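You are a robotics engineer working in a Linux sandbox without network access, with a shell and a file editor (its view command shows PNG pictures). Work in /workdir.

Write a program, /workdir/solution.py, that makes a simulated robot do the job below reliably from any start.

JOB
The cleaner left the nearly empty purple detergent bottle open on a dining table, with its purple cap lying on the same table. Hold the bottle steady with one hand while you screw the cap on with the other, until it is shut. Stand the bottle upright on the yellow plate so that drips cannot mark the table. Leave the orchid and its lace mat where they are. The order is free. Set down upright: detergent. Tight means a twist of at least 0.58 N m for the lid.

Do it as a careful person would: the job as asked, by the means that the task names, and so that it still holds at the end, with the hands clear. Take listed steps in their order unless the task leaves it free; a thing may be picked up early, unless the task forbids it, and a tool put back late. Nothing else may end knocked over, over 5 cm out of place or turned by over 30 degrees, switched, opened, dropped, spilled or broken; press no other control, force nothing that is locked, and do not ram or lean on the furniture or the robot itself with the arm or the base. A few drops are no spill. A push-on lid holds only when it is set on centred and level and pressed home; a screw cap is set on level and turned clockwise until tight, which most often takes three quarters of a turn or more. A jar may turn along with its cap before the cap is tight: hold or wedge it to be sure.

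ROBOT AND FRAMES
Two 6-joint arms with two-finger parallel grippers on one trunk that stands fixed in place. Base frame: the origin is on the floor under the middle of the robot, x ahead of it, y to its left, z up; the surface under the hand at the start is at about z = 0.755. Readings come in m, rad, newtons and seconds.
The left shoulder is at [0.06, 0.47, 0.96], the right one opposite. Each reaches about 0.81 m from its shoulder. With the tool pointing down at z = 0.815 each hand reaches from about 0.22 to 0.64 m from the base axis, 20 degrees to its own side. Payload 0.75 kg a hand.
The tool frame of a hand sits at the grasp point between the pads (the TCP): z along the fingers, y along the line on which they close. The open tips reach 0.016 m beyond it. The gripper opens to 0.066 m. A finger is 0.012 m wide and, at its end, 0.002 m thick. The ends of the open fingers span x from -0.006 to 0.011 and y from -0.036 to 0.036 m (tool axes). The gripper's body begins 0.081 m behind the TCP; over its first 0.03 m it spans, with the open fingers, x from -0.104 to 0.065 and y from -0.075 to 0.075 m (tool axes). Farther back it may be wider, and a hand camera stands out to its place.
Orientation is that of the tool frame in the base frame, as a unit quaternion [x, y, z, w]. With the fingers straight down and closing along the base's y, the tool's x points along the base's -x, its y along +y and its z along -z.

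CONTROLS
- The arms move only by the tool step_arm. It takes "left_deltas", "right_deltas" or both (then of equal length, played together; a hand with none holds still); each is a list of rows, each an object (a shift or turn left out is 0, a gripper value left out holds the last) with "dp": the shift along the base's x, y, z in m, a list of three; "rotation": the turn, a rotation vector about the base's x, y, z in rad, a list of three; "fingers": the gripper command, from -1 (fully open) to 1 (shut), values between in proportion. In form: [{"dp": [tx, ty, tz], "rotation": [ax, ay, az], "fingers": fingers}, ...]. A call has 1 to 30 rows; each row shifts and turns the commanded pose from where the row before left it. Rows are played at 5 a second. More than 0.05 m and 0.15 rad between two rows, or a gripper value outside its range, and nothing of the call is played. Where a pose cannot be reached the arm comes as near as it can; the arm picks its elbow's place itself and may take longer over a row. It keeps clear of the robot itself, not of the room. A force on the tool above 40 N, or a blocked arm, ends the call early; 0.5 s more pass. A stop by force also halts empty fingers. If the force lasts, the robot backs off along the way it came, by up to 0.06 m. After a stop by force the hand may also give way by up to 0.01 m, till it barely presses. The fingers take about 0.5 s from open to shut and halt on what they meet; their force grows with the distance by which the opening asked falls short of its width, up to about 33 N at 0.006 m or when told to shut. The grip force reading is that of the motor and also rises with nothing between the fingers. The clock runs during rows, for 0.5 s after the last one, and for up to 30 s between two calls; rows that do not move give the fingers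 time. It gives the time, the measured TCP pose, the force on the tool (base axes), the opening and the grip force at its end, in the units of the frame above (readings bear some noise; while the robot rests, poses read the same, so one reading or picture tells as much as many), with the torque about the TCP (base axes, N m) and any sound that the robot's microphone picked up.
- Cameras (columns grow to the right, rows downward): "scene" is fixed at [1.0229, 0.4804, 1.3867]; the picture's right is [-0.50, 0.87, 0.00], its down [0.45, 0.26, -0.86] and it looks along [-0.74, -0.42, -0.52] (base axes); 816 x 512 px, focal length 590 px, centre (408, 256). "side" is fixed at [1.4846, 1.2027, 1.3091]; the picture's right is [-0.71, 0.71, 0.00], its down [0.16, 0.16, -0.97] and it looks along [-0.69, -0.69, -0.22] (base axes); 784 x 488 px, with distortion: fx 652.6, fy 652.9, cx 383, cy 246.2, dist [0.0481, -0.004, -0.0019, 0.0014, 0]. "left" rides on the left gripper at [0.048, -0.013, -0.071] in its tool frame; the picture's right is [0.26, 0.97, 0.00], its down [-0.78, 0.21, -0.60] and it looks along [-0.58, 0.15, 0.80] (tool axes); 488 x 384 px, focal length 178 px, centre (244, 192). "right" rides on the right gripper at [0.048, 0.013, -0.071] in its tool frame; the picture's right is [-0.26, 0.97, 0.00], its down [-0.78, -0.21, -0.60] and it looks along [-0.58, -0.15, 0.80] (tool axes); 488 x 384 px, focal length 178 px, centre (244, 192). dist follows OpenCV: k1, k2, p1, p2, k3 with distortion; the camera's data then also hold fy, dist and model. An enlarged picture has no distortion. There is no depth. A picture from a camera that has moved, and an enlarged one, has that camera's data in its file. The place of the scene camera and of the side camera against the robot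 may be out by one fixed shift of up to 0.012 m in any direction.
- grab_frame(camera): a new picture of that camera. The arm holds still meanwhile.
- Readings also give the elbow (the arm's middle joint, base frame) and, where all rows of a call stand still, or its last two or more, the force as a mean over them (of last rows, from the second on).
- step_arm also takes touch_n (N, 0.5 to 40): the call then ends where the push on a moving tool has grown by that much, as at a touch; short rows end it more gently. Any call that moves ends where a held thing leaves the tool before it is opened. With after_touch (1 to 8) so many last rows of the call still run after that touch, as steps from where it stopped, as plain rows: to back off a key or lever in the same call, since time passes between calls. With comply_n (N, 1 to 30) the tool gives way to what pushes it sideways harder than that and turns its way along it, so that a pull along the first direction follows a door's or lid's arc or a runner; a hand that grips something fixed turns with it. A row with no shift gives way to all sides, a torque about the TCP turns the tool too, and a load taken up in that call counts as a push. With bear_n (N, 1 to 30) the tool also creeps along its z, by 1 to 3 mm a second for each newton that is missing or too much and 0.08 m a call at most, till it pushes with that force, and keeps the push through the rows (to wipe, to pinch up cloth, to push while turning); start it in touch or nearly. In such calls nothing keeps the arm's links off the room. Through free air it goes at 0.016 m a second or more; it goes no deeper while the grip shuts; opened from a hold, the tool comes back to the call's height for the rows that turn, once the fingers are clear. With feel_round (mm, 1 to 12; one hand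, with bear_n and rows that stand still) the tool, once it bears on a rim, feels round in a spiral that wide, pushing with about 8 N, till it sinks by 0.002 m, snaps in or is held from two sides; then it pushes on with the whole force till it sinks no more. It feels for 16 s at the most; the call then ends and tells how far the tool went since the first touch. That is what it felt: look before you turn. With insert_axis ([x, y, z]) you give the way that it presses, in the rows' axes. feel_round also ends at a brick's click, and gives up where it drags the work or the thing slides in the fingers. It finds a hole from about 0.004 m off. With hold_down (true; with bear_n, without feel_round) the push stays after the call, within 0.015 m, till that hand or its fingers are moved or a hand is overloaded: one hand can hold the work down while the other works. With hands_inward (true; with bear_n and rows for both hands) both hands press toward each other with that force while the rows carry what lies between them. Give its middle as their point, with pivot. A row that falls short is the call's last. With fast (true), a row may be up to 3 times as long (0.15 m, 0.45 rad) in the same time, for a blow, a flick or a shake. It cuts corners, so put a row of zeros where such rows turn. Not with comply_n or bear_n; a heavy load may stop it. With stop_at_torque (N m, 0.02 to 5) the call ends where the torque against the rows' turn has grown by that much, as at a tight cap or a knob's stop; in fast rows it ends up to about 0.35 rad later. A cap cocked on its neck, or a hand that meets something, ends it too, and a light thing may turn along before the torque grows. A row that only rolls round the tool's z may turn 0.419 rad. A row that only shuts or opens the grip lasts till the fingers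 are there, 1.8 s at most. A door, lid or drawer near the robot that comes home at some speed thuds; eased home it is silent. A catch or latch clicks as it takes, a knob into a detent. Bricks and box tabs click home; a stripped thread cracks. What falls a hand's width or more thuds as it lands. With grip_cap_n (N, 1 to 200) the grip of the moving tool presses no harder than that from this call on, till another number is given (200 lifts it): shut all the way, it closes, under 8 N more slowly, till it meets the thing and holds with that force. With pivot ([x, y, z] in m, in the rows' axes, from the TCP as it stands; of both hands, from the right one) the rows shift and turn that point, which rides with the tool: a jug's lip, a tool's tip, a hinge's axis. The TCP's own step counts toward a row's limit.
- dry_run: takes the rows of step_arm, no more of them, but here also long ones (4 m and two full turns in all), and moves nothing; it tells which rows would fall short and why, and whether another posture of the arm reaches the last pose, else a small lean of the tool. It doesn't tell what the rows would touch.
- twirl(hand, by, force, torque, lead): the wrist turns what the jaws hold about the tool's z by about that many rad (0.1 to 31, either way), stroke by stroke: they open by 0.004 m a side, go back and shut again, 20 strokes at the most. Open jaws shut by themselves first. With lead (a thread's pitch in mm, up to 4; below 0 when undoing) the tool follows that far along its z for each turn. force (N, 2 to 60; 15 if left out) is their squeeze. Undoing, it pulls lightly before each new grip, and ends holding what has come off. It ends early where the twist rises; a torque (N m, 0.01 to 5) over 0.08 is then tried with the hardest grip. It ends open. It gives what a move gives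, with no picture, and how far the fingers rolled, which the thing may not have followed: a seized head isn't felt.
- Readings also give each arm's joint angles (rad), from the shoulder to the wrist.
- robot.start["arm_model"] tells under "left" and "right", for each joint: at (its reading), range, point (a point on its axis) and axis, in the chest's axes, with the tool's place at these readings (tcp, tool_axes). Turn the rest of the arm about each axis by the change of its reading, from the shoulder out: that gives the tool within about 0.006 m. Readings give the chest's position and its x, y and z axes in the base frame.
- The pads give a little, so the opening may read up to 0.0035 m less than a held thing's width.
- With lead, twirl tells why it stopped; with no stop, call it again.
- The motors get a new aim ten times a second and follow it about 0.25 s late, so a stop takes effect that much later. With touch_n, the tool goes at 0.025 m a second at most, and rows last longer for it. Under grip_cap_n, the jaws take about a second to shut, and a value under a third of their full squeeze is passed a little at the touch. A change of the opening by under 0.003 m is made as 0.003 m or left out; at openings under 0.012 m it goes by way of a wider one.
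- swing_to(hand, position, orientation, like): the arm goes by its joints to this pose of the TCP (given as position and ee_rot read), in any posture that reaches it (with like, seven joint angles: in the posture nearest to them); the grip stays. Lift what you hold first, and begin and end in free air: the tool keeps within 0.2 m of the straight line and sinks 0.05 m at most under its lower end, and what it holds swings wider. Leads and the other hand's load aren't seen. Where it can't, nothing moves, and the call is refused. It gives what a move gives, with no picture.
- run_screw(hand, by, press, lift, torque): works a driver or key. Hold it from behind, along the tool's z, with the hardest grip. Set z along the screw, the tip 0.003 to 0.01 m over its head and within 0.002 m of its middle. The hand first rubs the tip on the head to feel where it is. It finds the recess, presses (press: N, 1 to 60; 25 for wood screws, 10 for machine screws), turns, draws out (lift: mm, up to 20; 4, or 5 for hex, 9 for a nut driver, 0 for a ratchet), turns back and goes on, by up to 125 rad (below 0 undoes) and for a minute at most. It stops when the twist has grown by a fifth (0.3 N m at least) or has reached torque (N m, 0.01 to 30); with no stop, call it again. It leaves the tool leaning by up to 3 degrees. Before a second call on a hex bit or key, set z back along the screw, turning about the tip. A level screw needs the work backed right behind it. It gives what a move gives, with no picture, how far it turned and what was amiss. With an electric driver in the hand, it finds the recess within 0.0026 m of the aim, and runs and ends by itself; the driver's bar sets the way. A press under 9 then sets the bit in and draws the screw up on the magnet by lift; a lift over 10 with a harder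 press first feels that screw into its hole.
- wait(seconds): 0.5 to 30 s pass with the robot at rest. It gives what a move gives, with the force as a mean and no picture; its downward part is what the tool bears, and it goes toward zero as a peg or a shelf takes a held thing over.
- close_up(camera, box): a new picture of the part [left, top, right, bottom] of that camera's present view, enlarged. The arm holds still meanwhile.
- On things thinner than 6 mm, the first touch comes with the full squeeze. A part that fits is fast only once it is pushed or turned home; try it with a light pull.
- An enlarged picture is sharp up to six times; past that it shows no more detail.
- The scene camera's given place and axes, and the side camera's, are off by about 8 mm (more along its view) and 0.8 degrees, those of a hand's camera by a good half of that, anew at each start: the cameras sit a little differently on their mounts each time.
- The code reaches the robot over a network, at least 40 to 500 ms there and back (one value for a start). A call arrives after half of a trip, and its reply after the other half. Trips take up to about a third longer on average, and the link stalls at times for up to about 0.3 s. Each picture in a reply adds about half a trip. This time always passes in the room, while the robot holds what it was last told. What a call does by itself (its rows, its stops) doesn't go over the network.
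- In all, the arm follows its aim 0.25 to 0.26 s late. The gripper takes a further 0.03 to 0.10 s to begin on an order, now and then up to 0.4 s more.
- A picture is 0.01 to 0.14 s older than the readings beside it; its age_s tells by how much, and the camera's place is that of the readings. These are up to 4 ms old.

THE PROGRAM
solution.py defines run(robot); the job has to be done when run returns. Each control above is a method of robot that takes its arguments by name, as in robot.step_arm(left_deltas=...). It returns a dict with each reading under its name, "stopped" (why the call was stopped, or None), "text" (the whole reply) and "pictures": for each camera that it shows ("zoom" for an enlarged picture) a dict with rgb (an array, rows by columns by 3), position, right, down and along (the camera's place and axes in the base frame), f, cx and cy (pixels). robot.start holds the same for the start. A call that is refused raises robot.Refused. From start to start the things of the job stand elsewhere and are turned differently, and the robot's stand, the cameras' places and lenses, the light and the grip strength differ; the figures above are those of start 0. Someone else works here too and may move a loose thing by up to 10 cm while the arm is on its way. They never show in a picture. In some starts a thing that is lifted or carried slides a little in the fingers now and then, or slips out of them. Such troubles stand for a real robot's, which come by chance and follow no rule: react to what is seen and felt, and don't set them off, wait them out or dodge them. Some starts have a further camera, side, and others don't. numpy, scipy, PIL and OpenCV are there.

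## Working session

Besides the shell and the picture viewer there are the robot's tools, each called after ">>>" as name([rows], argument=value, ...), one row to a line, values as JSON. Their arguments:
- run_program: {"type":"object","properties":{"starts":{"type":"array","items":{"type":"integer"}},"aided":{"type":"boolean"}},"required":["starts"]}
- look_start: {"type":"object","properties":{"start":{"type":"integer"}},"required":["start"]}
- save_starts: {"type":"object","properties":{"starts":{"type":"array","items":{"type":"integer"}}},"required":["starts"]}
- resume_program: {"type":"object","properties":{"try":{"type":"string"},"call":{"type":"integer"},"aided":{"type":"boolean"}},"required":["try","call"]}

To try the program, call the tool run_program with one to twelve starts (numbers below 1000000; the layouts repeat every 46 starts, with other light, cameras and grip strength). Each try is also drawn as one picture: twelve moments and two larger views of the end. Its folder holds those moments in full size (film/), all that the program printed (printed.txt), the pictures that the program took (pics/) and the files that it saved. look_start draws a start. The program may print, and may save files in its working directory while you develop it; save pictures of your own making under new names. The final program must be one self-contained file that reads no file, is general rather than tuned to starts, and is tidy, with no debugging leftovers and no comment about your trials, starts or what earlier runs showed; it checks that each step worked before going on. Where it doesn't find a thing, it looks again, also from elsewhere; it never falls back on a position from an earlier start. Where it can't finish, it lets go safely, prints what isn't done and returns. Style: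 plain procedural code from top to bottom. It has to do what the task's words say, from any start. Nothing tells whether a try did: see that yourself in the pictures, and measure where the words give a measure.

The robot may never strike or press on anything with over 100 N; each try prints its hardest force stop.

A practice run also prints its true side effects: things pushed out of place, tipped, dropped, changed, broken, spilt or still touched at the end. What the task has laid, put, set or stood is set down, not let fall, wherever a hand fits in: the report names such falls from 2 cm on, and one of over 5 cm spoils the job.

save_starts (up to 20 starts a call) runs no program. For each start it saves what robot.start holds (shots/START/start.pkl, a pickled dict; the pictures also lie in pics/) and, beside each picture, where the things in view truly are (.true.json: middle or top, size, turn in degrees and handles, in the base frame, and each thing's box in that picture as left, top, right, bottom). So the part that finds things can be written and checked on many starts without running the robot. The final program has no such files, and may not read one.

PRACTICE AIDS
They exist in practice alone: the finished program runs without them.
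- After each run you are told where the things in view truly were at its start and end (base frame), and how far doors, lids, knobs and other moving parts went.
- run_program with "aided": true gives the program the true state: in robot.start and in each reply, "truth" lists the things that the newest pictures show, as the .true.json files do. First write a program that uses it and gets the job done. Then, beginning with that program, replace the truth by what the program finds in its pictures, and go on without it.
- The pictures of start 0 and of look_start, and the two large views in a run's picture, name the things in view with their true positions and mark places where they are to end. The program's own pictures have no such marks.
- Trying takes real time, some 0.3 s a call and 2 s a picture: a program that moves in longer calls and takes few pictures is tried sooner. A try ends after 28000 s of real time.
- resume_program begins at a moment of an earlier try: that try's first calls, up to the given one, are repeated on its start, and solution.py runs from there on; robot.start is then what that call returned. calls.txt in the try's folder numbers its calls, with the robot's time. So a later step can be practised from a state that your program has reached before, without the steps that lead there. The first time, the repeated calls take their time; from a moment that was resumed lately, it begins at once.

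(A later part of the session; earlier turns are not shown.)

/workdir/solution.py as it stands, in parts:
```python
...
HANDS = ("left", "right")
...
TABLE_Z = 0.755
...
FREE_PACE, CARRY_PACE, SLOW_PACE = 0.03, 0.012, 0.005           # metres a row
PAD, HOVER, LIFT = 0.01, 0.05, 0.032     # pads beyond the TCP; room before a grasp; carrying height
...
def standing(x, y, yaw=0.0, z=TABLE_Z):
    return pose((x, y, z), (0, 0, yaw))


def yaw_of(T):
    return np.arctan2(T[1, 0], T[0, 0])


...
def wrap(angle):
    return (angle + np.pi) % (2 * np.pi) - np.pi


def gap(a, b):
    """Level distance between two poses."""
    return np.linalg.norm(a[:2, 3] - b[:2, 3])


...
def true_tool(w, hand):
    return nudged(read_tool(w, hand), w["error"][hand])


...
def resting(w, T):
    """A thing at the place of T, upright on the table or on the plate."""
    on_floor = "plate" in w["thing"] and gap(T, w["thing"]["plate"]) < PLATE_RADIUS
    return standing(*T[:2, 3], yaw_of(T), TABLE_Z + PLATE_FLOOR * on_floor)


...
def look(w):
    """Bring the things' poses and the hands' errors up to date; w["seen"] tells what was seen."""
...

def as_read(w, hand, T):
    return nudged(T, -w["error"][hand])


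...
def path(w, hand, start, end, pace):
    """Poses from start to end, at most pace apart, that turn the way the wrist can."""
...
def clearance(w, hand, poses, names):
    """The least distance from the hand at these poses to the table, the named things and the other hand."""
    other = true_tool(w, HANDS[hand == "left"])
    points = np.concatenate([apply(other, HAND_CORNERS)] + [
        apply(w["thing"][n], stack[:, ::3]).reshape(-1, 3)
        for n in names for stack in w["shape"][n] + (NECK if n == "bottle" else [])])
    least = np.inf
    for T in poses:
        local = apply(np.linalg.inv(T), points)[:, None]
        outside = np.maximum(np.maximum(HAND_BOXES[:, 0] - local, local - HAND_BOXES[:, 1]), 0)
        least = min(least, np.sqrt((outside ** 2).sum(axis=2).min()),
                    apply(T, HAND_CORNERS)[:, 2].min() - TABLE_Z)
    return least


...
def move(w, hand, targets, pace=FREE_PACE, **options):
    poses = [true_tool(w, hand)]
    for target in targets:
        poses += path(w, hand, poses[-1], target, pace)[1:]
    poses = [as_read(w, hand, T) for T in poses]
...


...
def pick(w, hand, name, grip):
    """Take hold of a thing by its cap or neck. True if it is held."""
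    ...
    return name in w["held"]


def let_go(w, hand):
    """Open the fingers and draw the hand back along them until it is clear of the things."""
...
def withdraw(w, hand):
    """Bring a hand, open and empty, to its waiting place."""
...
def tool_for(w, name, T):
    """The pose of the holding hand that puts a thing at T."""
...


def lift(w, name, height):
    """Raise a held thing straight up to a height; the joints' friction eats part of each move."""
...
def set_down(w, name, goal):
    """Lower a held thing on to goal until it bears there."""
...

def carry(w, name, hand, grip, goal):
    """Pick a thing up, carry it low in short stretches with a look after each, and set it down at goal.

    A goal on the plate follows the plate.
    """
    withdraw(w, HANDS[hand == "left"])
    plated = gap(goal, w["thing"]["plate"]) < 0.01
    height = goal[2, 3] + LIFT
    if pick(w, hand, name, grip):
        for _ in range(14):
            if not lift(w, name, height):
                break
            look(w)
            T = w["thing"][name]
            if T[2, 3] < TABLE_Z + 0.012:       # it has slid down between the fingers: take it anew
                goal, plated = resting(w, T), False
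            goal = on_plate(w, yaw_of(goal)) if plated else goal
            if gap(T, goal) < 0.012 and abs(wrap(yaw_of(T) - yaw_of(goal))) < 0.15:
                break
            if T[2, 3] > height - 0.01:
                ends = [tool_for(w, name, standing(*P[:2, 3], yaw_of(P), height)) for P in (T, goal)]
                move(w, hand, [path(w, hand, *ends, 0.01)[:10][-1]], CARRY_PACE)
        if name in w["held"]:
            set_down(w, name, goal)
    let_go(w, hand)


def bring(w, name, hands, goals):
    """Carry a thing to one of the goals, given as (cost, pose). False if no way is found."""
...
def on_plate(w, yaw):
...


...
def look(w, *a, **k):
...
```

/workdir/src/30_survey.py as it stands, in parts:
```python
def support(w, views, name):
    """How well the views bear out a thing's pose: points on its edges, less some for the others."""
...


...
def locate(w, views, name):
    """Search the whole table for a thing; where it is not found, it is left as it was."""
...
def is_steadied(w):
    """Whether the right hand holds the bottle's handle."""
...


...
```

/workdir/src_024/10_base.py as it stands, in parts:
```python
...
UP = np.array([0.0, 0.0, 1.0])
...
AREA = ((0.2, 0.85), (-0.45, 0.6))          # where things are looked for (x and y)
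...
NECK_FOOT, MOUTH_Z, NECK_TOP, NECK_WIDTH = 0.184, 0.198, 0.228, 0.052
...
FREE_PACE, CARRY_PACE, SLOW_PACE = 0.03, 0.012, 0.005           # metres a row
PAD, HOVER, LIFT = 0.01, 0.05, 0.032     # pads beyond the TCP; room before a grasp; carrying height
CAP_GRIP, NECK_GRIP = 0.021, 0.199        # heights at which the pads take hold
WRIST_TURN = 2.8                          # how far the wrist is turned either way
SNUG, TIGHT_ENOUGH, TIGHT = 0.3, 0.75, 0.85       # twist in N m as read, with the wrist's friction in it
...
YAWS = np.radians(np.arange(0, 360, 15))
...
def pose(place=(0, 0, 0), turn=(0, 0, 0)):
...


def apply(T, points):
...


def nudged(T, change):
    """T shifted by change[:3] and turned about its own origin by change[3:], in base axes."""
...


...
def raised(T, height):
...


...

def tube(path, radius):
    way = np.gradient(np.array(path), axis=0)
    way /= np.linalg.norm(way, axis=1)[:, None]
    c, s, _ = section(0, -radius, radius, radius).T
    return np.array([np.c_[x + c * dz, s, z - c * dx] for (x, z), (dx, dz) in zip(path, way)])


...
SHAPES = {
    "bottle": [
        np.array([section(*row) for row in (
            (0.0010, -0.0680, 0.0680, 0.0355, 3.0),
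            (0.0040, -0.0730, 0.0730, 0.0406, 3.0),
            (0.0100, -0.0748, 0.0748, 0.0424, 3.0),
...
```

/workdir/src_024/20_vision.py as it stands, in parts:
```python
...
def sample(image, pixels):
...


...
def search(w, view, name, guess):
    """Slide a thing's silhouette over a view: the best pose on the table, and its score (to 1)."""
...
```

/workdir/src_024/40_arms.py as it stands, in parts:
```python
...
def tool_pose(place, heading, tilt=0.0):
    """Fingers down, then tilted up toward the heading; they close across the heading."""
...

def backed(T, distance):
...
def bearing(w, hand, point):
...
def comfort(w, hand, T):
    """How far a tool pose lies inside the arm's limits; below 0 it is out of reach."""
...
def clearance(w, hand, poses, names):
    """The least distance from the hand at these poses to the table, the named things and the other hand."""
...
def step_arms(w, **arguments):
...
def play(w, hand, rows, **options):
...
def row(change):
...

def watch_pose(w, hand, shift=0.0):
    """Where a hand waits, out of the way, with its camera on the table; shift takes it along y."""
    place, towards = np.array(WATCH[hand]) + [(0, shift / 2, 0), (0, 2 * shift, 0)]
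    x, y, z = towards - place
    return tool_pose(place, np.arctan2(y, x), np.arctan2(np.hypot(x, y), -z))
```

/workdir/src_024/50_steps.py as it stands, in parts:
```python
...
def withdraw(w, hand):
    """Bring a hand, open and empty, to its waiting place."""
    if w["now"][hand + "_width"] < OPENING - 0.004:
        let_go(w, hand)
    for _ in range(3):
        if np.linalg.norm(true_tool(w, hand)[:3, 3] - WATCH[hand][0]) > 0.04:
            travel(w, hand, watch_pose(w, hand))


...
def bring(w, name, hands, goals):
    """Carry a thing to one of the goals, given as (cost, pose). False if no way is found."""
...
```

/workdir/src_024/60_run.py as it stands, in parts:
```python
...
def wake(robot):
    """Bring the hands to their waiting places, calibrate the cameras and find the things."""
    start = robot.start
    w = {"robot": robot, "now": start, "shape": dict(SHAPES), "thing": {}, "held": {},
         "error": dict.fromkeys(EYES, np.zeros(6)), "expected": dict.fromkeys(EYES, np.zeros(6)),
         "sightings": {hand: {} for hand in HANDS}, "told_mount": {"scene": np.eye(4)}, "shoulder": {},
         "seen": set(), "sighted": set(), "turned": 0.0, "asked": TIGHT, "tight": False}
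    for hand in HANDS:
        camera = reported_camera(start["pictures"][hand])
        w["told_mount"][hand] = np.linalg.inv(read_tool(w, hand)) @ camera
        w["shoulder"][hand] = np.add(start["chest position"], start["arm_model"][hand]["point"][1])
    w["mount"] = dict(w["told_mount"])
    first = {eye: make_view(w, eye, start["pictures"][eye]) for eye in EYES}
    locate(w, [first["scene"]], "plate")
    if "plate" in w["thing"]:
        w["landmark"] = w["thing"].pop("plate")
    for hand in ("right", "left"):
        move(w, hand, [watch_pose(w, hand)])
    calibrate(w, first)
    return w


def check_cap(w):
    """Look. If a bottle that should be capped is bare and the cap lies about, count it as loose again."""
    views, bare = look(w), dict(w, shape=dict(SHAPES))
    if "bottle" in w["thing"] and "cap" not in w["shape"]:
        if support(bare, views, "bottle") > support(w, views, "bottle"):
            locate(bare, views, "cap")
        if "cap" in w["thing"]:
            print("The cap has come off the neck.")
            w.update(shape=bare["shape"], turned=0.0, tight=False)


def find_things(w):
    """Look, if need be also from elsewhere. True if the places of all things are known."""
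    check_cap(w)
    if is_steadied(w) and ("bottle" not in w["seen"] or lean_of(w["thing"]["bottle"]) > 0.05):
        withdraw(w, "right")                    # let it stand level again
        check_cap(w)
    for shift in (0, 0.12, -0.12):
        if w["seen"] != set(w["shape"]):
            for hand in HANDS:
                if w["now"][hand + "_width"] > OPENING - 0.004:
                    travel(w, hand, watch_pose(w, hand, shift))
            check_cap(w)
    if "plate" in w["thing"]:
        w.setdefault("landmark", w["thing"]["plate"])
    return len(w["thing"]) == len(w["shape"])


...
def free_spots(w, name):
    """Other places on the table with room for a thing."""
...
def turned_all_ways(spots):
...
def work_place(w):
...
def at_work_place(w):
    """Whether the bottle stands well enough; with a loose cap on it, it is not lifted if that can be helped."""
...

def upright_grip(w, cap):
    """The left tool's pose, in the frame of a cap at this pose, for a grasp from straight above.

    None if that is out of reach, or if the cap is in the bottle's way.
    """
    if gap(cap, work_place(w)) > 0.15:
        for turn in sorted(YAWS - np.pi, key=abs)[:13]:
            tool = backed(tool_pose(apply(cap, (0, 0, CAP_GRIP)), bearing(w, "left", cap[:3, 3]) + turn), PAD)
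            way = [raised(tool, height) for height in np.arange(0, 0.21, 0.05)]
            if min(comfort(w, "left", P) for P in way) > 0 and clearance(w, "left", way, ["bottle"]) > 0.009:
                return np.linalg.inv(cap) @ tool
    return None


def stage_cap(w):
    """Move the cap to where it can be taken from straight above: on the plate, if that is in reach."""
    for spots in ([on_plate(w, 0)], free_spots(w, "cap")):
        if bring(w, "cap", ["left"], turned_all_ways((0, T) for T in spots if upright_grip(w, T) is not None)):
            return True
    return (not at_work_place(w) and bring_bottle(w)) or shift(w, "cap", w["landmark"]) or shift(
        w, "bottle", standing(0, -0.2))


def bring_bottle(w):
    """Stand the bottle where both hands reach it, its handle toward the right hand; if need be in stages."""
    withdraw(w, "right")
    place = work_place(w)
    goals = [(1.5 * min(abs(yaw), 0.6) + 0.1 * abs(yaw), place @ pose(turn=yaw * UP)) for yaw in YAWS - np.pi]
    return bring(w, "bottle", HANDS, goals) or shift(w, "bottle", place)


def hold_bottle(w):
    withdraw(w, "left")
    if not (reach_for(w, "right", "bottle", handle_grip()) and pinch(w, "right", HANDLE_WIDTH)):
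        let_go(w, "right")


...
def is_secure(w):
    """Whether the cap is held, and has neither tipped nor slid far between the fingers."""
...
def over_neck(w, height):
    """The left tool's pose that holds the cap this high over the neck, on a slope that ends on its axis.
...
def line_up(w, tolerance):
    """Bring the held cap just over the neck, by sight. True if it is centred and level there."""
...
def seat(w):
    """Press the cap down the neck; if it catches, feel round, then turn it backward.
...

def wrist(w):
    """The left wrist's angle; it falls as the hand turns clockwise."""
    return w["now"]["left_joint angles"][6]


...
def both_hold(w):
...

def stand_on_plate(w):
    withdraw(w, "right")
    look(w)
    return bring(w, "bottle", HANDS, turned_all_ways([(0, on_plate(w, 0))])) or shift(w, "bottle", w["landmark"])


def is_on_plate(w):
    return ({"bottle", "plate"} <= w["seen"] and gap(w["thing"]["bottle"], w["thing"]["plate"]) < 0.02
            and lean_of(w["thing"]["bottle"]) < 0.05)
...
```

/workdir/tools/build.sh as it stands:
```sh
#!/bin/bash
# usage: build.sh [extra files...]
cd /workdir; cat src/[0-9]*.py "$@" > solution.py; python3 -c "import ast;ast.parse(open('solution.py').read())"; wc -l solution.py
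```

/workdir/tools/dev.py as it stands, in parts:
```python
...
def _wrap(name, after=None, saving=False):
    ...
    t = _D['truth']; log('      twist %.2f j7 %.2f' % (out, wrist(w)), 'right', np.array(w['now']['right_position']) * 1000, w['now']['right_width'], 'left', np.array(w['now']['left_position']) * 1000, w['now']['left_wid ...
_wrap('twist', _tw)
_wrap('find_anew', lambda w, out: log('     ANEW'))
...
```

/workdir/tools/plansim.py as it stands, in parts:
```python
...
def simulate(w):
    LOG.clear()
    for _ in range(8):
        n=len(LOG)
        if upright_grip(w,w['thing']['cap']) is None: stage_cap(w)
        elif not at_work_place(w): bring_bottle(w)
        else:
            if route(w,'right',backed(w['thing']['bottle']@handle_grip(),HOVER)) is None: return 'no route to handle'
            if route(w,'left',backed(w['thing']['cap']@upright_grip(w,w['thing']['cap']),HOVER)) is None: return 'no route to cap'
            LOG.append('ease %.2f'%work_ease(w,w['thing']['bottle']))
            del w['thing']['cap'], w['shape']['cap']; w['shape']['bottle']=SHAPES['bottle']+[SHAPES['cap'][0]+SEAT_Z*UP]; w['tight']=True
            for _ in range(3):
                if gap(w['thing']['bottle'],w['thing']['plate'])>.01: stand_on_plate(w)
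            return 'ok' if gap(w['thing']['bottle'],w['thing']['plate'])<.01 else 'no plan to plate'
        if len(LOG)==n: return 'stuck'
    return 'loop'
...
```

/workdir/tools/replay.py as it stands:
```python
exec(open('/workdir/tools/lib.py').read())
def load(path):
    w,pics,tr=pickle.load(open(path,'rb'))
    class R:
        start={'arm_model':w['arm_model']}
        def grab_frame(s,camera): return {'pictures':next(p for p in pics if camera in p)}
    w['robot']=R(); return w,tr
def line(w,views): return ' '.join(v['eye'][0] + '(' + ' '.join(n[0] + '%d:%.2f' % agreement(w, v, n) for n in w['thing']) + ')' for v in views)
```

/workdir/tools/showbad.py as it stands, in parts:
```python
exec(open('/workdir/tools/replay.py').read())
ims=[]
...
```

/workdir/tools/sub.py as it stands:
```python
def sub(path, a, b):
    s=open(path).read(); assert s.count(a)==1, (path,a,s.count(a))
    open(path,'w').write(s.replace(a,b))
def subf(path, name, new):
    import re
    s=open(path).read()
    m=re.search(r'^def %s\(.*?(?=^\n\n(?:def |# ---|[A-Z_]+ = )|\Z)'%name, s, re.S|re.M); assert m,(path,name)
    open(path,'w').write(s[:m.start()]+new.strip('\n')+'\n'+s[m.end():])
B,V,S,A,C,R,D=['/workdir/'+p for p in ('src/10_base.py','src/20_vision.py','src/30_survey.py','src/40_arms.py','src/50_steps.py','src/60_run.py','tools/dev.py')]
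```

```bash
cd /workdir && python3 - <<'EOF'
exec(open('/workdir/tools/sub.py').read())
subf(C,'carry','''
def carry(w, name, hand, grip, goal):
    """Pick a thing up, carry it low in short stretches with a look after each, and set it down at goal.

    A goal on the plate follows the plate. A thing that has slid far is set down, to be taken anew.
    """
    withdraw(w, other_hand(hand))
    plated = gap(goal, w["thing"]["plate"]) < 0.01
    height = goal[2, 3] + LIFT
    stretch = 6 if plated and name == "bottle" else 10          # in centimetres
    if pick(w, hand, name, grip):
        for _ in range(20):
            if not lift(w, name, height):
                break
            look(w)
            T = w["thing"][name]
            if T[2, 3] < TABLE_Z + 0.012 or (name == "bottle" and name not in w["seen"]):
                goal, plated = resting(w, T), False
            goal = on_plate(w, yaw_of(goal)) if plated else goal
            if gap(T, goal) < 0.012 and abs(wrap(yaw_of(T) - yaw_of(goal))) < 0.15:
                break
            if T[2, 3] > height - 0.01:
                ends = [tool_for(w, name, standing(*P[:2, 3], yaw_of(P), height)) for P in (T, goal)]
                move(w, hand, [path(w, hand, *ends, 0.01)[:stretch][-1]], CARRY_PACE)
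        if name in w["held"]:
            set_down(w, name, goal)
    let_go(w, hand)
''')
sub(A,'''def as_read(w, hand, T):''','''def other_hand(hand):
    return "right" if hand == "left" else "left"


def as_read(w, hand, T):''')
sub(A,'''true_tool(w, HANDS[hand == "left"])''','''true_tool(w, other_hand(hand))''')
EOF
tools/build.sh; awk 'length>108{print FILENAME": "FNR": "length": "$0}' src/*.py; python3 -m pyflakes solution.py 2>&1 | head; python3 - <<'EOF'
import ast,re
s=open('/workdir/solution.py').read(); t=ast.parse(s)
names=[]
for n in t.body:
    if isinstance(n,ast.FunctionDef): names.append(n.name)
    elif isinstance(n,ast.Assign):
        for x in ast.walk(n.targets[0]):
            if isinstance(x,ast.Name): names.append(x.id)
used={}
for x in ast.walk(t):
    if isinstance(x,ast.Name) and isinstance(x.ctx,ast.Load): used[x.id]=used.get(x.id,0)+1
print('unused',[n for n in names if n not in used])
for f in t.body:
    if isinstance(f,ast.FunctionDef):
        st={x.id for x in ast.walk(f) if isinstance(x,ast.Name) and isinstance(x.ctx,ast.Store)}|{a.arg for a in f.args.args}
        ld={x.id for x in ast.walk(f) if isinstance(x,ast.Name) and isinstance(x.ctx,ast.Load)}
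        u=st-ld-{'_'}
        sh=st&set(names)
        if u or sh: print(f.name,'unused',u,'shadows',sh)
EOF
```

```text
1410 solution.py
src/20_vision.py: 245: 110:             keep = (sample(blocked, pixels + 3 * normals) == 0) & (sample(blocked, pixels - 2 * normals) == 0)
src/20_vision.py: 358: 111:     allowed = np.all((spots[..., :2] > np.array(AREA)[:, 0]) & (spots[..., :2] < np.array(AREA)[:, 1]), axis=2)
src/20_vision.py: 388: 120:             total += (sample(colour, pixels - 3 * normals[::2]) - sample(colour, pixels + 3 * normals[::2])).sum(axis=1)
src/20_vision.py: 389: 109:     return w["error"][view["eye"]] + changes[np.argsort(-total * np.exp(-(draws ** 2).sum(axis=1) / 60))[:3]]
src/40_arms.py: 94: 110:     return all(step_arms(w, **{hand + "_deltas": rows[k:k + 30]}, **options) for k in range(0, len(rows), 30))
src/40_arms.py: 119: 112:         if left < tolerance or attempt == tries or not play(w, hand, [row(0.75 * miss / count)] * count + [{}]):
src/40_arms.py: 144: 109:         poses = [P for a, b in zip([start] + stops, stops) for P in path(w, hand, a, b, 0.9 * FREE_PACE)[1:]]
src/50_steps.py: 119: 109:             move(w, w["held"][name][0], [tool_for(w, name, raised(start, height - start[2, 3]))], CARRY_PACE)
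src/60_run.py: 78: 109:     return bring(w, name, HANDS, turned_all_ways((10 * gap(T, toward), T) for T in free_spots(w, name))[::2])
src/60_run.py: 98: 112:     """Whether the bottle stands well enough; with a loose cap on it, it is not lifted if that can be helped."""
src/60_run.py: 113: 110:             tool = backed(tool_pose(apply(cap, (0, 0, CAP_GRIP)), bearing(w, "left", cap[:3, 3]) + turn), PAD)
src/60_run.py: 115: 109:             if min(comfort(w, "left", P) for P in way) > 0 and clearance(w, "left", way, ["bottle"]) > 0.009:
src/60_run.py: 123: 111:         if bring(w, "cap", ["left"], turned_all_ways((0, T) for T in spots if upright_grip(w, T) is not None)):
src/60_run.py: 130: 109:     """Stand the bottle where both hands reach it, its handle toward the right hand; if need be in stages."""
src/60_run.py: 133: 110:     goals = [(1.5 * min(abs(yaw), 0.6) + 0.1 * abs(yaw), place @ pose(turn=yaw * UP)) for yaw in YAWS - np.pi]
src/60_run.py: 171: 115:     return tool_for(w, "cap", pose(aside) @ bottle @ pose((0, 0, NECK_TOP + height), (spin - yaw_of(bottle)) * UP))
src/60_run.py: 180: 109:         if not (is_secure(w) and move(w, "left", [over_neck(w, height)], SLOW_PACE if step else CARRY_PACE)):
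src/60_run.py: 230: 113:         if any(line_up(w, tolerance) for tolerance in (0.001, 0.001, 0.0012, 0.0012, 0.0016, 0.002)) and seat(w):
src/60_run.py: 322: 113:     return bring(w, "bottle", HANDS, turned_all_ways([(0, on_plate(w, 0))])) or shift(w, "bottle", w["landmark"])
src/60_run.py: 351: 111:     print("The bottle stands on the plate." if is_on_plate(w) else "Not done: the bottle is not on the plate.")
python3.13: No module named pyflakes
unused ['on_level', 'run']
tube unused set() shadows {'path'}
calibrate_mount unused set() shadows {'shift'}
doubt unused set() shadows {'shift'}
comfort unused set() shadows {'twist', 'wrist', 'roll'}
watch_pose unused {'w'} shadows {'shift'}
find_things unused set() shadows {'shift'}
```

```bash
cd /workdir && grep -n "on_level\|watch_pose" tools/*.py src/*.py | cut -c1-120; python3 - <<'EOF'
exec(open('/workdir/tools/sub.py').read())
import re
# unused helper
s=open(V).read(); m=re.search(r'def on_level\(.*?\n\n\n',s,re.S); open(V,'w').write(s[:m.start()]+s[m.end():])
sub(B,'''def tube(path, radius):
    way = np.gradient(np.array(path), axis=0)''','''def tube(spine, radius):
    way = np.gradient(np.array(spine), axis=0)''')
sub(B,'in zip(path, way)])','in zip(spine, way)])')
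sub(V,'''            keep = (sample(blocked, pixels + 3 * normals) == 0) & (sample(blocked, pixels - 2 * normals) == 0)
''','''            keep = sample(blocked, pixels + 3 * normals) + sample(blocked, pixels - 2 * normals) == 0
''')
sub(V,'''    allowed = np.all((spots[..., :2] > np.array(AREA)[:, 0]) & (spots[..., :2] < np.array(AREA)[:, 1]), axis=2)
''','''    low, high = np.transpose(AREA)
    allowed = np.all((spots[..., :2] > low) & (spots[..., :2] < high), axis=2)
''')
sub(V,'''            total += (sample(colour, pixels - 3 * normals[::2]) - sample(colour, pixels + 3 * normals[::2])).sum(axis=1)
    return w["error"][view["eye"]] + changes[np.argsort(-total * np.exp(-(draws ** 2).sum(axis=1) / 60))[:3]]
''','''            across = 3 * normals[::2]
            total += (sample(colour, pixels - across) - sample(colour, pixels + across)).sum(axis=1)
    total *= np.exp(-(draws ** 2).sum(axis=1) / 60)
    return w["error"][view["eye"]] + changes[np.argsort(-total)[:3]]
''')
sub(A,'''    return all(step_arms(w, **{hand + "_deltas": rows[k:k + 30]}, **options) for k in range(0, len(rows), 30))
''','''    calls = [rows[k:k + 30] for k in range(0, len(rows), 30)]
    return all(step_arms(w, **{hand + "_deltas": call}, **options) for call in calls)
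''')
sub(A,'''        if left < tolerance or attempt == tries or not play(w, hand, [row(0.75 * miss / count)] * count + [{}]):
''','''        rows = [row(0.75 * miss / count)] * count + [{}]
        if left < tolerance or attempt == tries or not play(w, hand, rows):
''')
sub(A,'''        poses = [P for a, b in zip([start] + stops, stops) for P in path(w, hand, a, b, 0.9 * FREE_PACE)[1:]]
''','''        legs = zip([start] + stops, stops)
        poses = [P for a, b in legs for P in path(w, hand, a, b, 0.9 * FREE_PACE)[1:]]
''')
sub(A,'def watch_pose(w, hand, shift=0.0):','def watch_pose(hand, shift=0.0):')
sub(C,'watch_pose(w, hand)','watch_pose(hand)')
sub(R,'watch_pose(w, hand)]','watch_pose(hand)]')
sub(R,'watch_pose(w, hand, shift)','watch_pose(hand, shift)')
sub(C,'''            move(w, w["held"][name][0], [tool_for(w, name, raised(start, height - start[2, 3]))], CARRY_PACE)
''','''            target = tool_for(w, name, raised(start, height - start[2, 3]))
            move(w, w["held"][name][0], [target], CARRY_PACE)
''')
subf(R,'check_cap','''
def check_cap(w):
    """Look. If a bottle that should be capped is bare and the cap lies about, count it as loose again."""
    views = look(w)
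    if "bottle" in w["thing"] and "cap" not in w["shape"]:
        bare = dict(w, shape=dict(SHAPES), thing=dict(w["thing"]))
        if support(bare, views, "bottle") > support(w, views, "bottle"):
            locate(bare, views, "cap")
        if "cap" in bare["thing"]:
            print("The cap has come off the neck.")
            w.update(shape=bare["shape"], thing=bare["thing"], turned=0.0, tight=False)
''')
subf(R,'shift','''
def bring_toward(w, name, place):
    """Move a thing with either hand to a free spot, the nearer to a place the better."""
    spots = [(10 * gap(T, place), T) for T in free_spots(w, name)]
    return bring(w, name, HANDS, turned_all_ways(spots)[::2])
''')
sub(R,'''"""Whether the bottle stands well enough; with a loose cap on it, it is not lifted if that can be helped."""''',
 '''"""Whether the bottle stands well enough; with a loose cap on it, anywhere in reach will do."""''')
subf(R,'upright_grip','''
def upright_grip(w, cap):
    """The left tool's pose, in the frame of a cap at this pose, for a grasp from straight above.

    None if that is out of reach, or if the cap is in the bottle's way.
    """
    if gap(cap, work_place(w)) > 0.15:
        for heading in bearing(w, "left", cap[:3, 3]) + sorted(YAWS - np.pi, key=abs)[:13]:
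            tool = backed(tool_pose(apply(cap, (0, 0, CAP_GRIP)), heading), PAD)
            way = [raised(tool, height) for height in np.arange(0, 0.21, 0.05)]
            in_reach = min(comfort(w, "left", P) for P in way) > 0
            if in_reach and clearance(w, "left", way, ["bottle"]) > 0.009:
                return np.linalg.inv(cap) @ tool
    return None
''')
subf(R,'stage_cap','''
def stage_cap(w):
    """Move the cap to where it can be taken from straight above: on the plate, if that is in reach.

    Failing that, make room for it or bring it nearer.
    """
    for spots in ([on_plate(w, 0)], free_spots(w, "cap")):
        handy = [(0, T) for T in spots if upright_grip(w, T) is not None]
        if bring(w, "cap", ["left"], turned_all_ways(handy)):
            return True
    return ((not at_work_place(w) and bring_bottle(w)) or bring_toward(w, "cap", w["landmark"])
            or bring_toward(w, "bottle", standing(0, -0.2)))
''')
subf(R,'bring_bottle','''
def bring_bottle(w):
    """Stand the bottle where both hands reach it, its handle toward the right hand; in stages if need be."""
    withdraw(w, "right")
    place = work_place(w)
    goals = [(1.5 * min(abs(yaw), 0.6) + 0.1 * abs(yaw), place @ pose(turn=yaw * UP))
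             for yaw in YAWS - np.pi]
    return bring(w, "bottle", HANDS, goals) or bring_toward(w, "bottle", place)
'''.replace('''Stand the bottle where both hands reach it, its handle toward the right hand; in stages if need be.''','''Stand the bottle where both hands reach it, with its handle toward the right hand.'''))
sub(R,'''def hold_bottle(w):
''','''def hold_bottle(w):
    """Steady the bottle: the right hand takes it by the handle."""
''')
sub(R,'''    return tool_for(w, "cap", pose(aside) @ bottle @ pose((0, 0, NECK_TOP + height), (spin - yaw_of(bottle)) * UP))
''','''    cap = bottle @ pose((0, 0, NECK_TOP + height), (spin - yaw_of(bottle)) * UP)
    return tool_for(w, "cap", pose(aside) @ cap)
''')
sub(R,'''        if not (is_secure(w) and move(w, "left", [over_neck(w, height)], SLOW_PACE if step else CARRY_PACE)):
''','''        pace = SLOW_PACE if step else CARRY_PACE
        if not (is_secure(w) and move(w, "left", [over_neck(w, height)], pace)):
''')
sub(R,'''        if any(line_up(w, tolerance) for tolerance in (0.001, 0.001, 0.0012, 0.0012, 0.0016, 0.002)) and seat(w):
''','''        if any(line_up(w, tolerance) for tolerance in CENTRING) and seat(w):
''')
sub(B,'''WRIST_TURN = 2.8 ''','''CENTRING = (0.001, 0.001, 0.0012, 0.0012, 0.0016, 0.002)        # how far off the neck the cap may be, by attempt
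WRIST_TURN = 2.8 '''.replace("        # how far off the neck the cap may be, by attempt","      # play of the cap on the neck, by attempt"))
subf(R,'stand_on_plate','''
def stand_on_plate(w):
    """Carry the shut bottle to the middle of the plate, or nearer to it if no grasp gets there."""
    withdraw(w, "right")
    look(w)
    goals = turned_all_ways([(0, on_plate(w, 0))])
    return bring(w, "bottle", HANDS, goals) or bring_toward(w, "bottle", w["landmark"])
''')
sub(R,'''"The bottle stands on the plate." if is_on_plate(w) else "Not done: the bottle is not on the plate."''','''"The bottle is on the plate." if is_on_plate(w) else "Not done: the bottle is not on the plate."''')
s=open(R).read()
s=re.sub(r'\bwrist\(w\)','wrist_angle(w)',s); s=re.sub(r'\broll\(w,','turn_hand(w,',s); s=re.sub(r'\btwist\(w\)','read_twist(w)',s)
open(R,'w').write(s)
s=open(D).read(); s=s.replace('wrist(w)','wrist_angle(w)').replace("_wrap('twist'","_wrap('read_twist'"); open(D,'w').write(s)
EOF
tools/build.sh; awk 'length>108{print FILENAME": "FNR": "length": "$0}' src/*.py; grep -n "shift(\|watch_pose(w" src/*.py tools/*.py; sed -n 28,42p src/10_base.py; cat tools/plansim.py
```

```text
tools/plansim.py:8:        T=watch_pose(w,h); w['now'][h+'_position']=T[:3,3]; w['now'][h+'_ee_rot']=Rotation.from_matri
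src/20_vision.py:65:def on_level(w, view, pixel, z):
src/40_arms.py:155:def watch_pose(w, hand, shift=0.0):
src/50_steps.py:106:            travel(w, hand, watch_pose(w, hand))
src/60_run.py:22:        move(w, hand, [watch_pose(w, hand)])
src/60_run.py:48:                    travel(w, hand, watch_pose(w, hand, shift))
1424 solution.py
src/60_run.py: 288: 112:         if most >= w["asked"] or (most < SNUG and step > 8) or wrist_angle(w) < -WRIST_TURN or not both_hold(w):
tools/plansim.py:8:        T=watch_pose(w,h); w['now'][h+'_position']=T[:3,3]; w['now'][h+'_ee_rot']=Rotation.from_matrix(T[:3,:3]).as_quat()
# The arms.
ARM_LENGTH, HAND_LENGTH, OPENING = 0.6058, 0.2, 0.066
JOINT_DOUBT = np.array([0.015, 0.015, 0.015, 0.018, 0.04, 0.04, 0.04])     # error of their readings
FINGERS_DOWN = np.diag([-1.0, 1.0, -1.0, 1.0])
FREE_PACE, CARRY_PACE, SLOW_PACE = 0.03, 0.012, 0.005           # metres a row
PAD, HOVER, LIFT = 0.01, 0.05, 0.032     # pads beyond the TCP; room before a grasp; carrying height
CAP_GRIP, NECK_GRIP = 0.021, 0.199        # heights at which the pads take hold
CENTRING = (0.001, 0.001, 0.0012, 0.0012, 0.0016, 0.002)      # play of the cap on the neck, by attempt
WRIST_TURN = 2.8                          # how far the wrist is turned either way
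SNUG, TIGHT_ENOUGH, TIGHT = 0.3, 0.75, 0.85       # twist in N m as read, with the wrist's friction in it
LEAST_TURN = 2.0                          # a cap that binds before this turn is cocked
WORK_YAW = np.radians(-95)
YAWS = np.radians(np.arange(0, 360, 15))
TRAVEL_Z = TABLE_Z + 0.28
WATCH = {"left": ((0.32, 0.27, 1.08), (0.47, 0.10, 0.80)),     # a hand's place and where it points
exec(open('/workdir/tools/lib.py').read())
import collections
st=pickle.load(open('/workdir/shots/0/start.pkl','rb'))
def world(b,c,p,near):
    w=blank(st); w['shoulder']={h:np.add(st['chest position'],st['arm_model'][h]['point'][1]) for h in HANDS}
    w['now']=dict(st); w['landmark']=near
    for h in HANDS:
        T=watch_pose(w,h); w['now'][h+'_position']=T[:3,3]; w['now'][h+'_ee_rot']=Rotation.from_matrix(T[:3,:3]).as_quat()
    w['thing']={'bottle':b,'cap':c,'plate':p}; w['tight']=False; w['turned']=0; return w
LOG=[]
def carry(w,name,hand,grip,goal):
    G=w['thing'][name]@grip
    LOG.append('%s:%s%d>(%.0f,%.0f)'%(name[0],hand[0],round(np.degrees(np.pi-lean_of(G))),goal[0,3]*100,goal[1,3]*100)); w['thing'][name]=goal
def withdraw(w,h): pass
def look(w): pass
def simulate(w):
    LOG.clear()
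    for _ in range(8):
        n=len(LOG)
        if upright_grip(w,w['thing']['cap']) is None: stage_cap(w)
        elif not at_work_place(w): bring_bottle(w)
        else:
            if route(w,'right',backed(w['thing']['bottle']@handle_grip(),HOVER)) is None: return 'no route to handle'
            if route(w,'left',backed(w['thing']['cap']@upright_grip(w,w['thing']['cap']),HOVER)) is None: return 'no route to cap'
            LOG.append('ease %.2f'%work_ease(w,w['thing']['bottle']))
            del w['thing']['cap'], w['shape']['cap']; w['shape']['bottle']=SHAPES['bottle']+[SHAPES['cap'][0]+SEAT_Z*UP]; w['tight']=True
            for _ in range(3):
                if gap(w['thing']['bottle'],w['thing']['plate'])>.01: stand_on_plate(w)
            return 'ok' if gap(w['thing']['bottle'],w['thing']['plate'])<.01 else 'no plan to plate'
        if len(LOG)==n: return 'stuck'
    return 'loop'
rng=np.random.default_rng(int(sys.argv[1])); N=int(sys.argv[2]); res=collections.Counter()
for k in range(N):
    t=truth(k%20); P={n:np.array(t[n]['centre'][:2]) for n in t}; P.setdefault('cap',P['plate']+(.035,-.177)); near=standing(*P['plate']); yaw=np.radians(t['bottle']['yaw']) if k<20 and sys.argv[1]=='0' else rng.uniform(-3.14,3.14)
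    who=None if k<20 and sys.argv[1]=='0' else ['bottle','cap','plate'][rng.integers(3)]
    orchid=P['plate']+(.25,-.26); edge=P['plate'][0]-.2; rad={'bottle':.07,'cap':.03,'plate':.105}
    while who:
        a=rng.uniform(0,6.28); q=P[who]+rng.uniform(.04,.1)*np.array([np.cos(a),np.sin(a)])
        if q[0]-rad[who]>edge and np.linalg.norm(q-orchid)>rad[who]+.08 and all(np.linalg.norm(q-P[o])>rad[who]+rad[o]+.005 for o in P if o!=who): P[who]=q; break
    w=world(standing(*P['bottle'],yaw),standing(*P['cap']),standing(*P['plate']),near)
    r=simulate(w); res[r]+=1
    if r!='ok' or len(LOG)>5: print(k%20,who,r,{n:np.round(P[n]*1000) for n in P},'%.0f'%np.degrees(yaw),*LOG)
print(res)
```

```bash
cd /workdir && python3 - <<'EOF'
exec(open('/workdir/tools/sub.py').read())
sub(R,'''        if most >= w["asked"] or (most < SNUG and step > 8) or wrist_angle(w) < -WRIST_TURN or not both_hold(w):
            break
''','''        runs_free = most < SNUG and step > 8
        if most >= w["asked"] or runs_free or wrist_angle(w) < -WRIST_TURN or not both_hold(w):
            break
''')
sub(B,'''PAD, HOVER, LIFT = 0.01, 0.05, 0.032     # pads beyond the TCP; room before a grasp; carrying height
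''','''PAD, HOVER, LIFT = 0.01, 0.05, 0.032      # pads beyond the TCP; room before a grasp; carrying height
''')
sub(B,'# play of the cap on the neck, by attempt','# how far off the neck\'s axis, by attempt')
EOF
sed -i 's/watch_pose(w,h)/watch_pose(h)/' tools/plansim.py; tools/build.sh; cat tools/lib.py | head -20
cat > /tmp/moved.py <<'EOF'
exec(open('/workdir/tools/replay.py').read())
import glob
rng=np.random.default_rng(1); ok=n=0
for p in sorted(glob.glob('runs/02[24]_start*/bad*.pkl')+glob.glob('runs/018_start*/bad*.pkl')):
    try: w,tr=load(p); look(w)
    except Exception as e: print(p,'skip',repr(e)); continue
    ref=dict(w['thing']); seen=set(w['seen'])
    for name in seen-set(w['held']):
        if name=='bottle' and is_steadied(w): continue
        w,tr=load(p); w['held']={k:(h,np.linalg.inv(true_tool(w,h))@ref[k]) for k,(h,g) in w['held'].items()}
        a=rng.uniform(0,6.28); d=rng.uniform(.015,.1)
        w['thing'][name]=nudged(ref[name],np.r_[d*np.cos(a),d*np.sin(a),0,0,0,rng.uniform(-.5,.5)])
        look(w); e=gap(w['thing'][name],ref[name]); n+=1; good=e<.004 and name in w['seen']; ok+=good
        if not good: print(p,name,'%.0f mm -> %.0f mm'%(d*1000,e*1000),sorted(w['seen']))
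print(ok,'of',n)
EOF
(python3 tools/plansim.py 0 20 > /tmp/ps0.txt 2>&1; python3 tools/plansim.py 5 60 > /tmp/ps5.txt 2>&1) & python3 /tmp/moved.py; wait; cut -c1-250 /tmp/ps0.txt /tmp/ps5.txt
```

```text
1425 solution.py
import glob,pickle,json,sys,time
src=''.join(open(f).read() for f in sorted(glob.glob('/workdir/src/[0-9]*.py')))
exec(src)
np.set_printoptions(precision=1,suppress=True,linewidth=200)
class Fake:
    def __init__(s,start): s.start=start
def blank(start):
    w={'robot':Fake(start),'now':start,'thing':{},'held':{},'shape':dict(SHAPES)}
    eyes=list(start['pictures'])
    w['error']={e:np.zeros(6) for e in eyes}
    w['told_mount']={e:np.linalg.inv(read_tool(w,e))@reported_camera(start['pictures'][e]) if e in HANDS else np.eye(4) for e in eyes}
    w['mount']=dict(w['told_mount']); return w
NAME={'laundry detergent':'bottle','lid':'cap','waffle plate':'plate'}
def truth(s):
    th={}
    for f in glob.glob(f'/workdir/shots/{s}/pics/*.true.json'):
        for t in json.load(open(f))['things']:
            if t['name'] in NAME: th[NAME[t['name']]]=t
    return th
def overlay(w,view,scale=1):
32 of 32
Counter({'ok': 20})
Counter({'ok': 60})
```

```bash
cd /workdir && tools/build.sh tools/dev.py
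```

```text
1531 solution.py
```

>>> run_program(starts=[63,46,98,99,100,101,102,103,104,105,106,107])

```text
start 63: the program ran to its end; ended at 463 s after 365 calls; force stops 0; side effects: none; picture: runs/025_start63/film.png
truly, at the start (base frame, m): laundry detergent middle [0.426, 0.021, 0.869], turned -19.0 degrees; waffle plate middle [0.516, 0.304, 0.762], turned -135.0 degrees; lid middle [0.552, 0.127, 0.775], turned -135.0 degrees
truly, at the end (base frame, m): laundry detergent middle [0.514, 0.306, 0.873], turned -105.0 degrees; waffle plate middle [0.514, 0.305, 0.762], turned -135.0 degrees; lid middle [0.514, 0.306, 0.97], turned 6.0 degrees
The cap is tight.
The bottle is on the plate.

start 46: the program ran to its end; ended at 498 s after 384 calls; force stops 0; side effects: none; picture: runs/025_start46/film.png
truly, at the start (base frame, m): laundry detergent middle [0.461, -0.048, 0.869], turned 32.0 degrees; waffle plate middle [0.481, 0.269, 0.762], turned -135.0 degrees; lid middle [0.516, 0.092, 0.775], turned -135.0 degrees
truly, at the end (base frame, m): laundry detergent middle [0.482, 0.267, 0.873], turned -104.0 degrees; waffle plate middle [0.48, 0.269, 0.762], turned -135.0 degrees; lid middle [0.482, 0.267, 0.97], turned -3.0 degrees
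The cap is tight.
The bottle is on the plate.

start 98: the program ran to its end; ended at 367 s after 302 calls; force stops 0; side effects: none; picture: runs/025_start98/film.png
truly, at the start (base frame, m): laundry detergent middle [0.419, -0.045, 0.869], turned -68.0 degrees; waffle plate middle [0.481, 0.269, 0.762], turned -135.0 degrees; lid middle [0.516, 0.092, 0.775], turned -135.0 degrees
truly, at the end (base frame, m): laundry detergent middle [0.481, 0.269, 0.873], turned -104.0 degrees; waffle plate middle [0.478, 0.27, 0.762], turned -135.0 degrees; lid middle [0.481, 0.269, 0.97], turned 31.0 degrees
The cap is tight.
The bottle is on the plate.

start 99: the program ran to its end; ended at 343 s after 373 calls; force stops 0; side effects: none; picture: runs/025_start99/film.png
truly, at the start (base frame, m): laundry detergent middle [0.46, -0.026, 0.869], turned -5.0 degrees; waffle plate middle [0.552, 0.339, 0.762], turned -135.0 degrees; lid middle [0.587, 0.163, 0.775], turned -135.0 degrees
truly, at the end (base frame, m): laundry detergent middle [0.549, 0.34, 0.873], turned -106.0 degrees; waffle plate middle [0.549, 0.34, 0.762], turned -135.0 degrees; lid middle [0.549, 0.34, 0.97], turned 14.0 degrees
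The cap is tight.
The bottle is on the plate.

start 100: the program ran to its end; ended at 368 s after 338 calls; force stops 0; side effects: none; picture: runs/025_start100/film.png
truly, at the start (base frame, m): laundry detergent middle [0.414, 0.018, 0.869], turned 69.0 degrees; waffle plate middle [0.481, 0.339, 0.762], turned -135.0 degrees; lid middle [0.516, 0.163, 0.775], turned -135.0 degrees
truly, at the end (base frame, m): laundry detergent middle [0.483, 0.339, 0.873], turned -105.0 degrees; waffle plate middle [0.48, 0.34, 0.762], turned -135.0 degrees; lid middle [0.483, 0.339, 0.97], turned 21.0 degrees
The cap is tight.
The bottle is on the plate.

start 101: the program ran to its end; ended at 333 s after 349 calls; force stops 0; side effects: none; picture: runs/025_start101/film.png
truly, at the start (base frame, m): laundry detergent middle [0.387, -0.018, 0.869], turned -178.0 degrees; waffle plate middle [0.481, 0.339, 0.762], turned -135.0 degrees; lid middle [0.516, 0.163, 0.775], turned -135.0 degrees
truly, at the end (base frame, m): laundry detergent middle [0.479, 0.341, 0.873], turned -104.0 degrees; waffle plate middle [0.478, 0.34, 0.762], turned -135.0 degrees; lid middle [0.479, 0.341, 0.97], turned 8.0 degrees
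The cap is tight.
The bottle is on the plate.

start 102: the program ran to its end; ended at 350 s after 350 calls; force stops 0; side effects: none; picture: runs/025_start102/film.png
truly, at the start (base frame, m): laundry detergent middle [0.433, -0.021, 0.869], turned -131.0 degrees; waffle plate middle [0.481, 0.269, 0.762], turned -135.0 degrees; lid middle [0.516, 0.092, 0.775], turned -135.0 degrees
truly, at the end (base frame, m): laundry detergent middle [0.481, 0.268, 0.873], turned -105.0 degrees; waffle plate middle [0.478, 0.27, 0.762], turned -135.0 degrees; lid middle [0.481, 0.268, 0.97], turned 16.0 degrees
The cap is tight.
The bottle is on the plate.

start 103: the program ran to its end; ended at 412 s after 381 calls; force stops 0; side effects: none; picture: runs/025_start103/film.png
truly, at the start (base frame, m): laundry detergent middle [0.457, -0.03, 0.869], turned 147.0 degrees; waffle plate middle [0.552, 0.339, 0.762], turned -135.0 degrees; lid middle [0.587, 0.163, 0.775], turned -135.0 degrees
truly, at the end (base frame, m): laundry detergent middle [0.551, 0.343, 0.873], turned -104.0 degrees; waffle plate middle [0.55, 0.34, 0.762], turned -135.0 degrees; lid middle [0.551, 0.343, 0.97], turned 9.0 degrees
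The cap is tight.
The bottle is on the plate.

start 104: the program ran to its end; ended at 366 s after 321 calls; force stops 0; side effects: none; picture: runs/025_start104/film.png
truly, at the start (base frame, m): laundry detergent middle [0.47, 0.008, 0.869], turned -22.0 degrees; waffle plate middle [0.481, 0.339, 0.762], turned -135.0 degrees; lid middle [0.516, 0.163, 0.775], turned -135.0 degrees
truly, at the end (base frame, m): laundry detergent middle [0.48, 0.339, 0.873], turned -104.0 degrees; waffle plate middle [0.479, 0.34, 0.762], turned -135.0 degrees; lid middle [0.48, 0.339, 0.97], turned 8.0 degrees
The cap is tight.
The bottle is on the plate.

start 105: the program ran to its end; ended at 524 s after 481 calls; force stops 0; side effects: none; picture: runs/025_start105/film.png
truly, at the start (base frame, m): laundry detergent middle [0.456, -0.025, 0.869], turned 69.0 degrees; waffle plate middle [0.551, 0.34, 0.762], turned -135.0 degrees; lid middle [0.587, 0.163, 0.775], turned -135.0 degrees
truly, at the end (base frame, m): laundry detergent middle [0.547, 0.341, 0.873], turned -104.0 degrees; waffle plate middle [0.548, 0.34, 0.762], turned -135.0 degrees; lid middle [0.547, 0.341, 0.97], turned 0.0 degrees
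The cap is tight.
The bottle is on the plate.

start 106: the program ran to its end; ended at 368 s after 323 calls; force stops 0; side effects: none; picture: runs/025_start106/film.png
truly, at the start (base frame, m): laundry detergent middle [0.378, 0.006, 0.869], turned -26.0 degrees; waffle plate middle [0.481, 0.339, 0.762], turned -135.0 degrees; lid middle [0.516, 0.163, 0.775], turned -135.0 degrees
truly, at the end (base frame, m): laundry detergent middle [0.483, 0.338, 0.873], turned -105.0 degrees; waffle plate middle [0.479, 0.34, 0.762], turned -135.0 degrees; lid middle [0.483, 0.338, 0.97], turned 5.0 degrees
The cap is tight.
The bottle is on the plate.

start 107: the program ran to its end; ended at 389 s after 395 calls; force stops 0; side effects: none; picture: runs/025_start107/film.png
truly, at the start (base frame, m): laundry detergent middle [0.453, -0.081, 0.869], turned -83.0 degrees; waffle plate middle [0.516, 0.304, 0.762], turned -135.0 degrees; lid middle [0.552, 0.127, 0.775], turned -135.0 degrees
truly, at the end (base frame, m): laundry detergent middle [0.517, 0.302, 0.873], turned -104.0 degrees; waffle plate middle [0.516, 0.304, 0.762], turned -135.0 degrees; lid middle [0.517, 0.302, 0.97], turned -1.0 degrees
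The cap is tight.
The bottle is on the plate.
```

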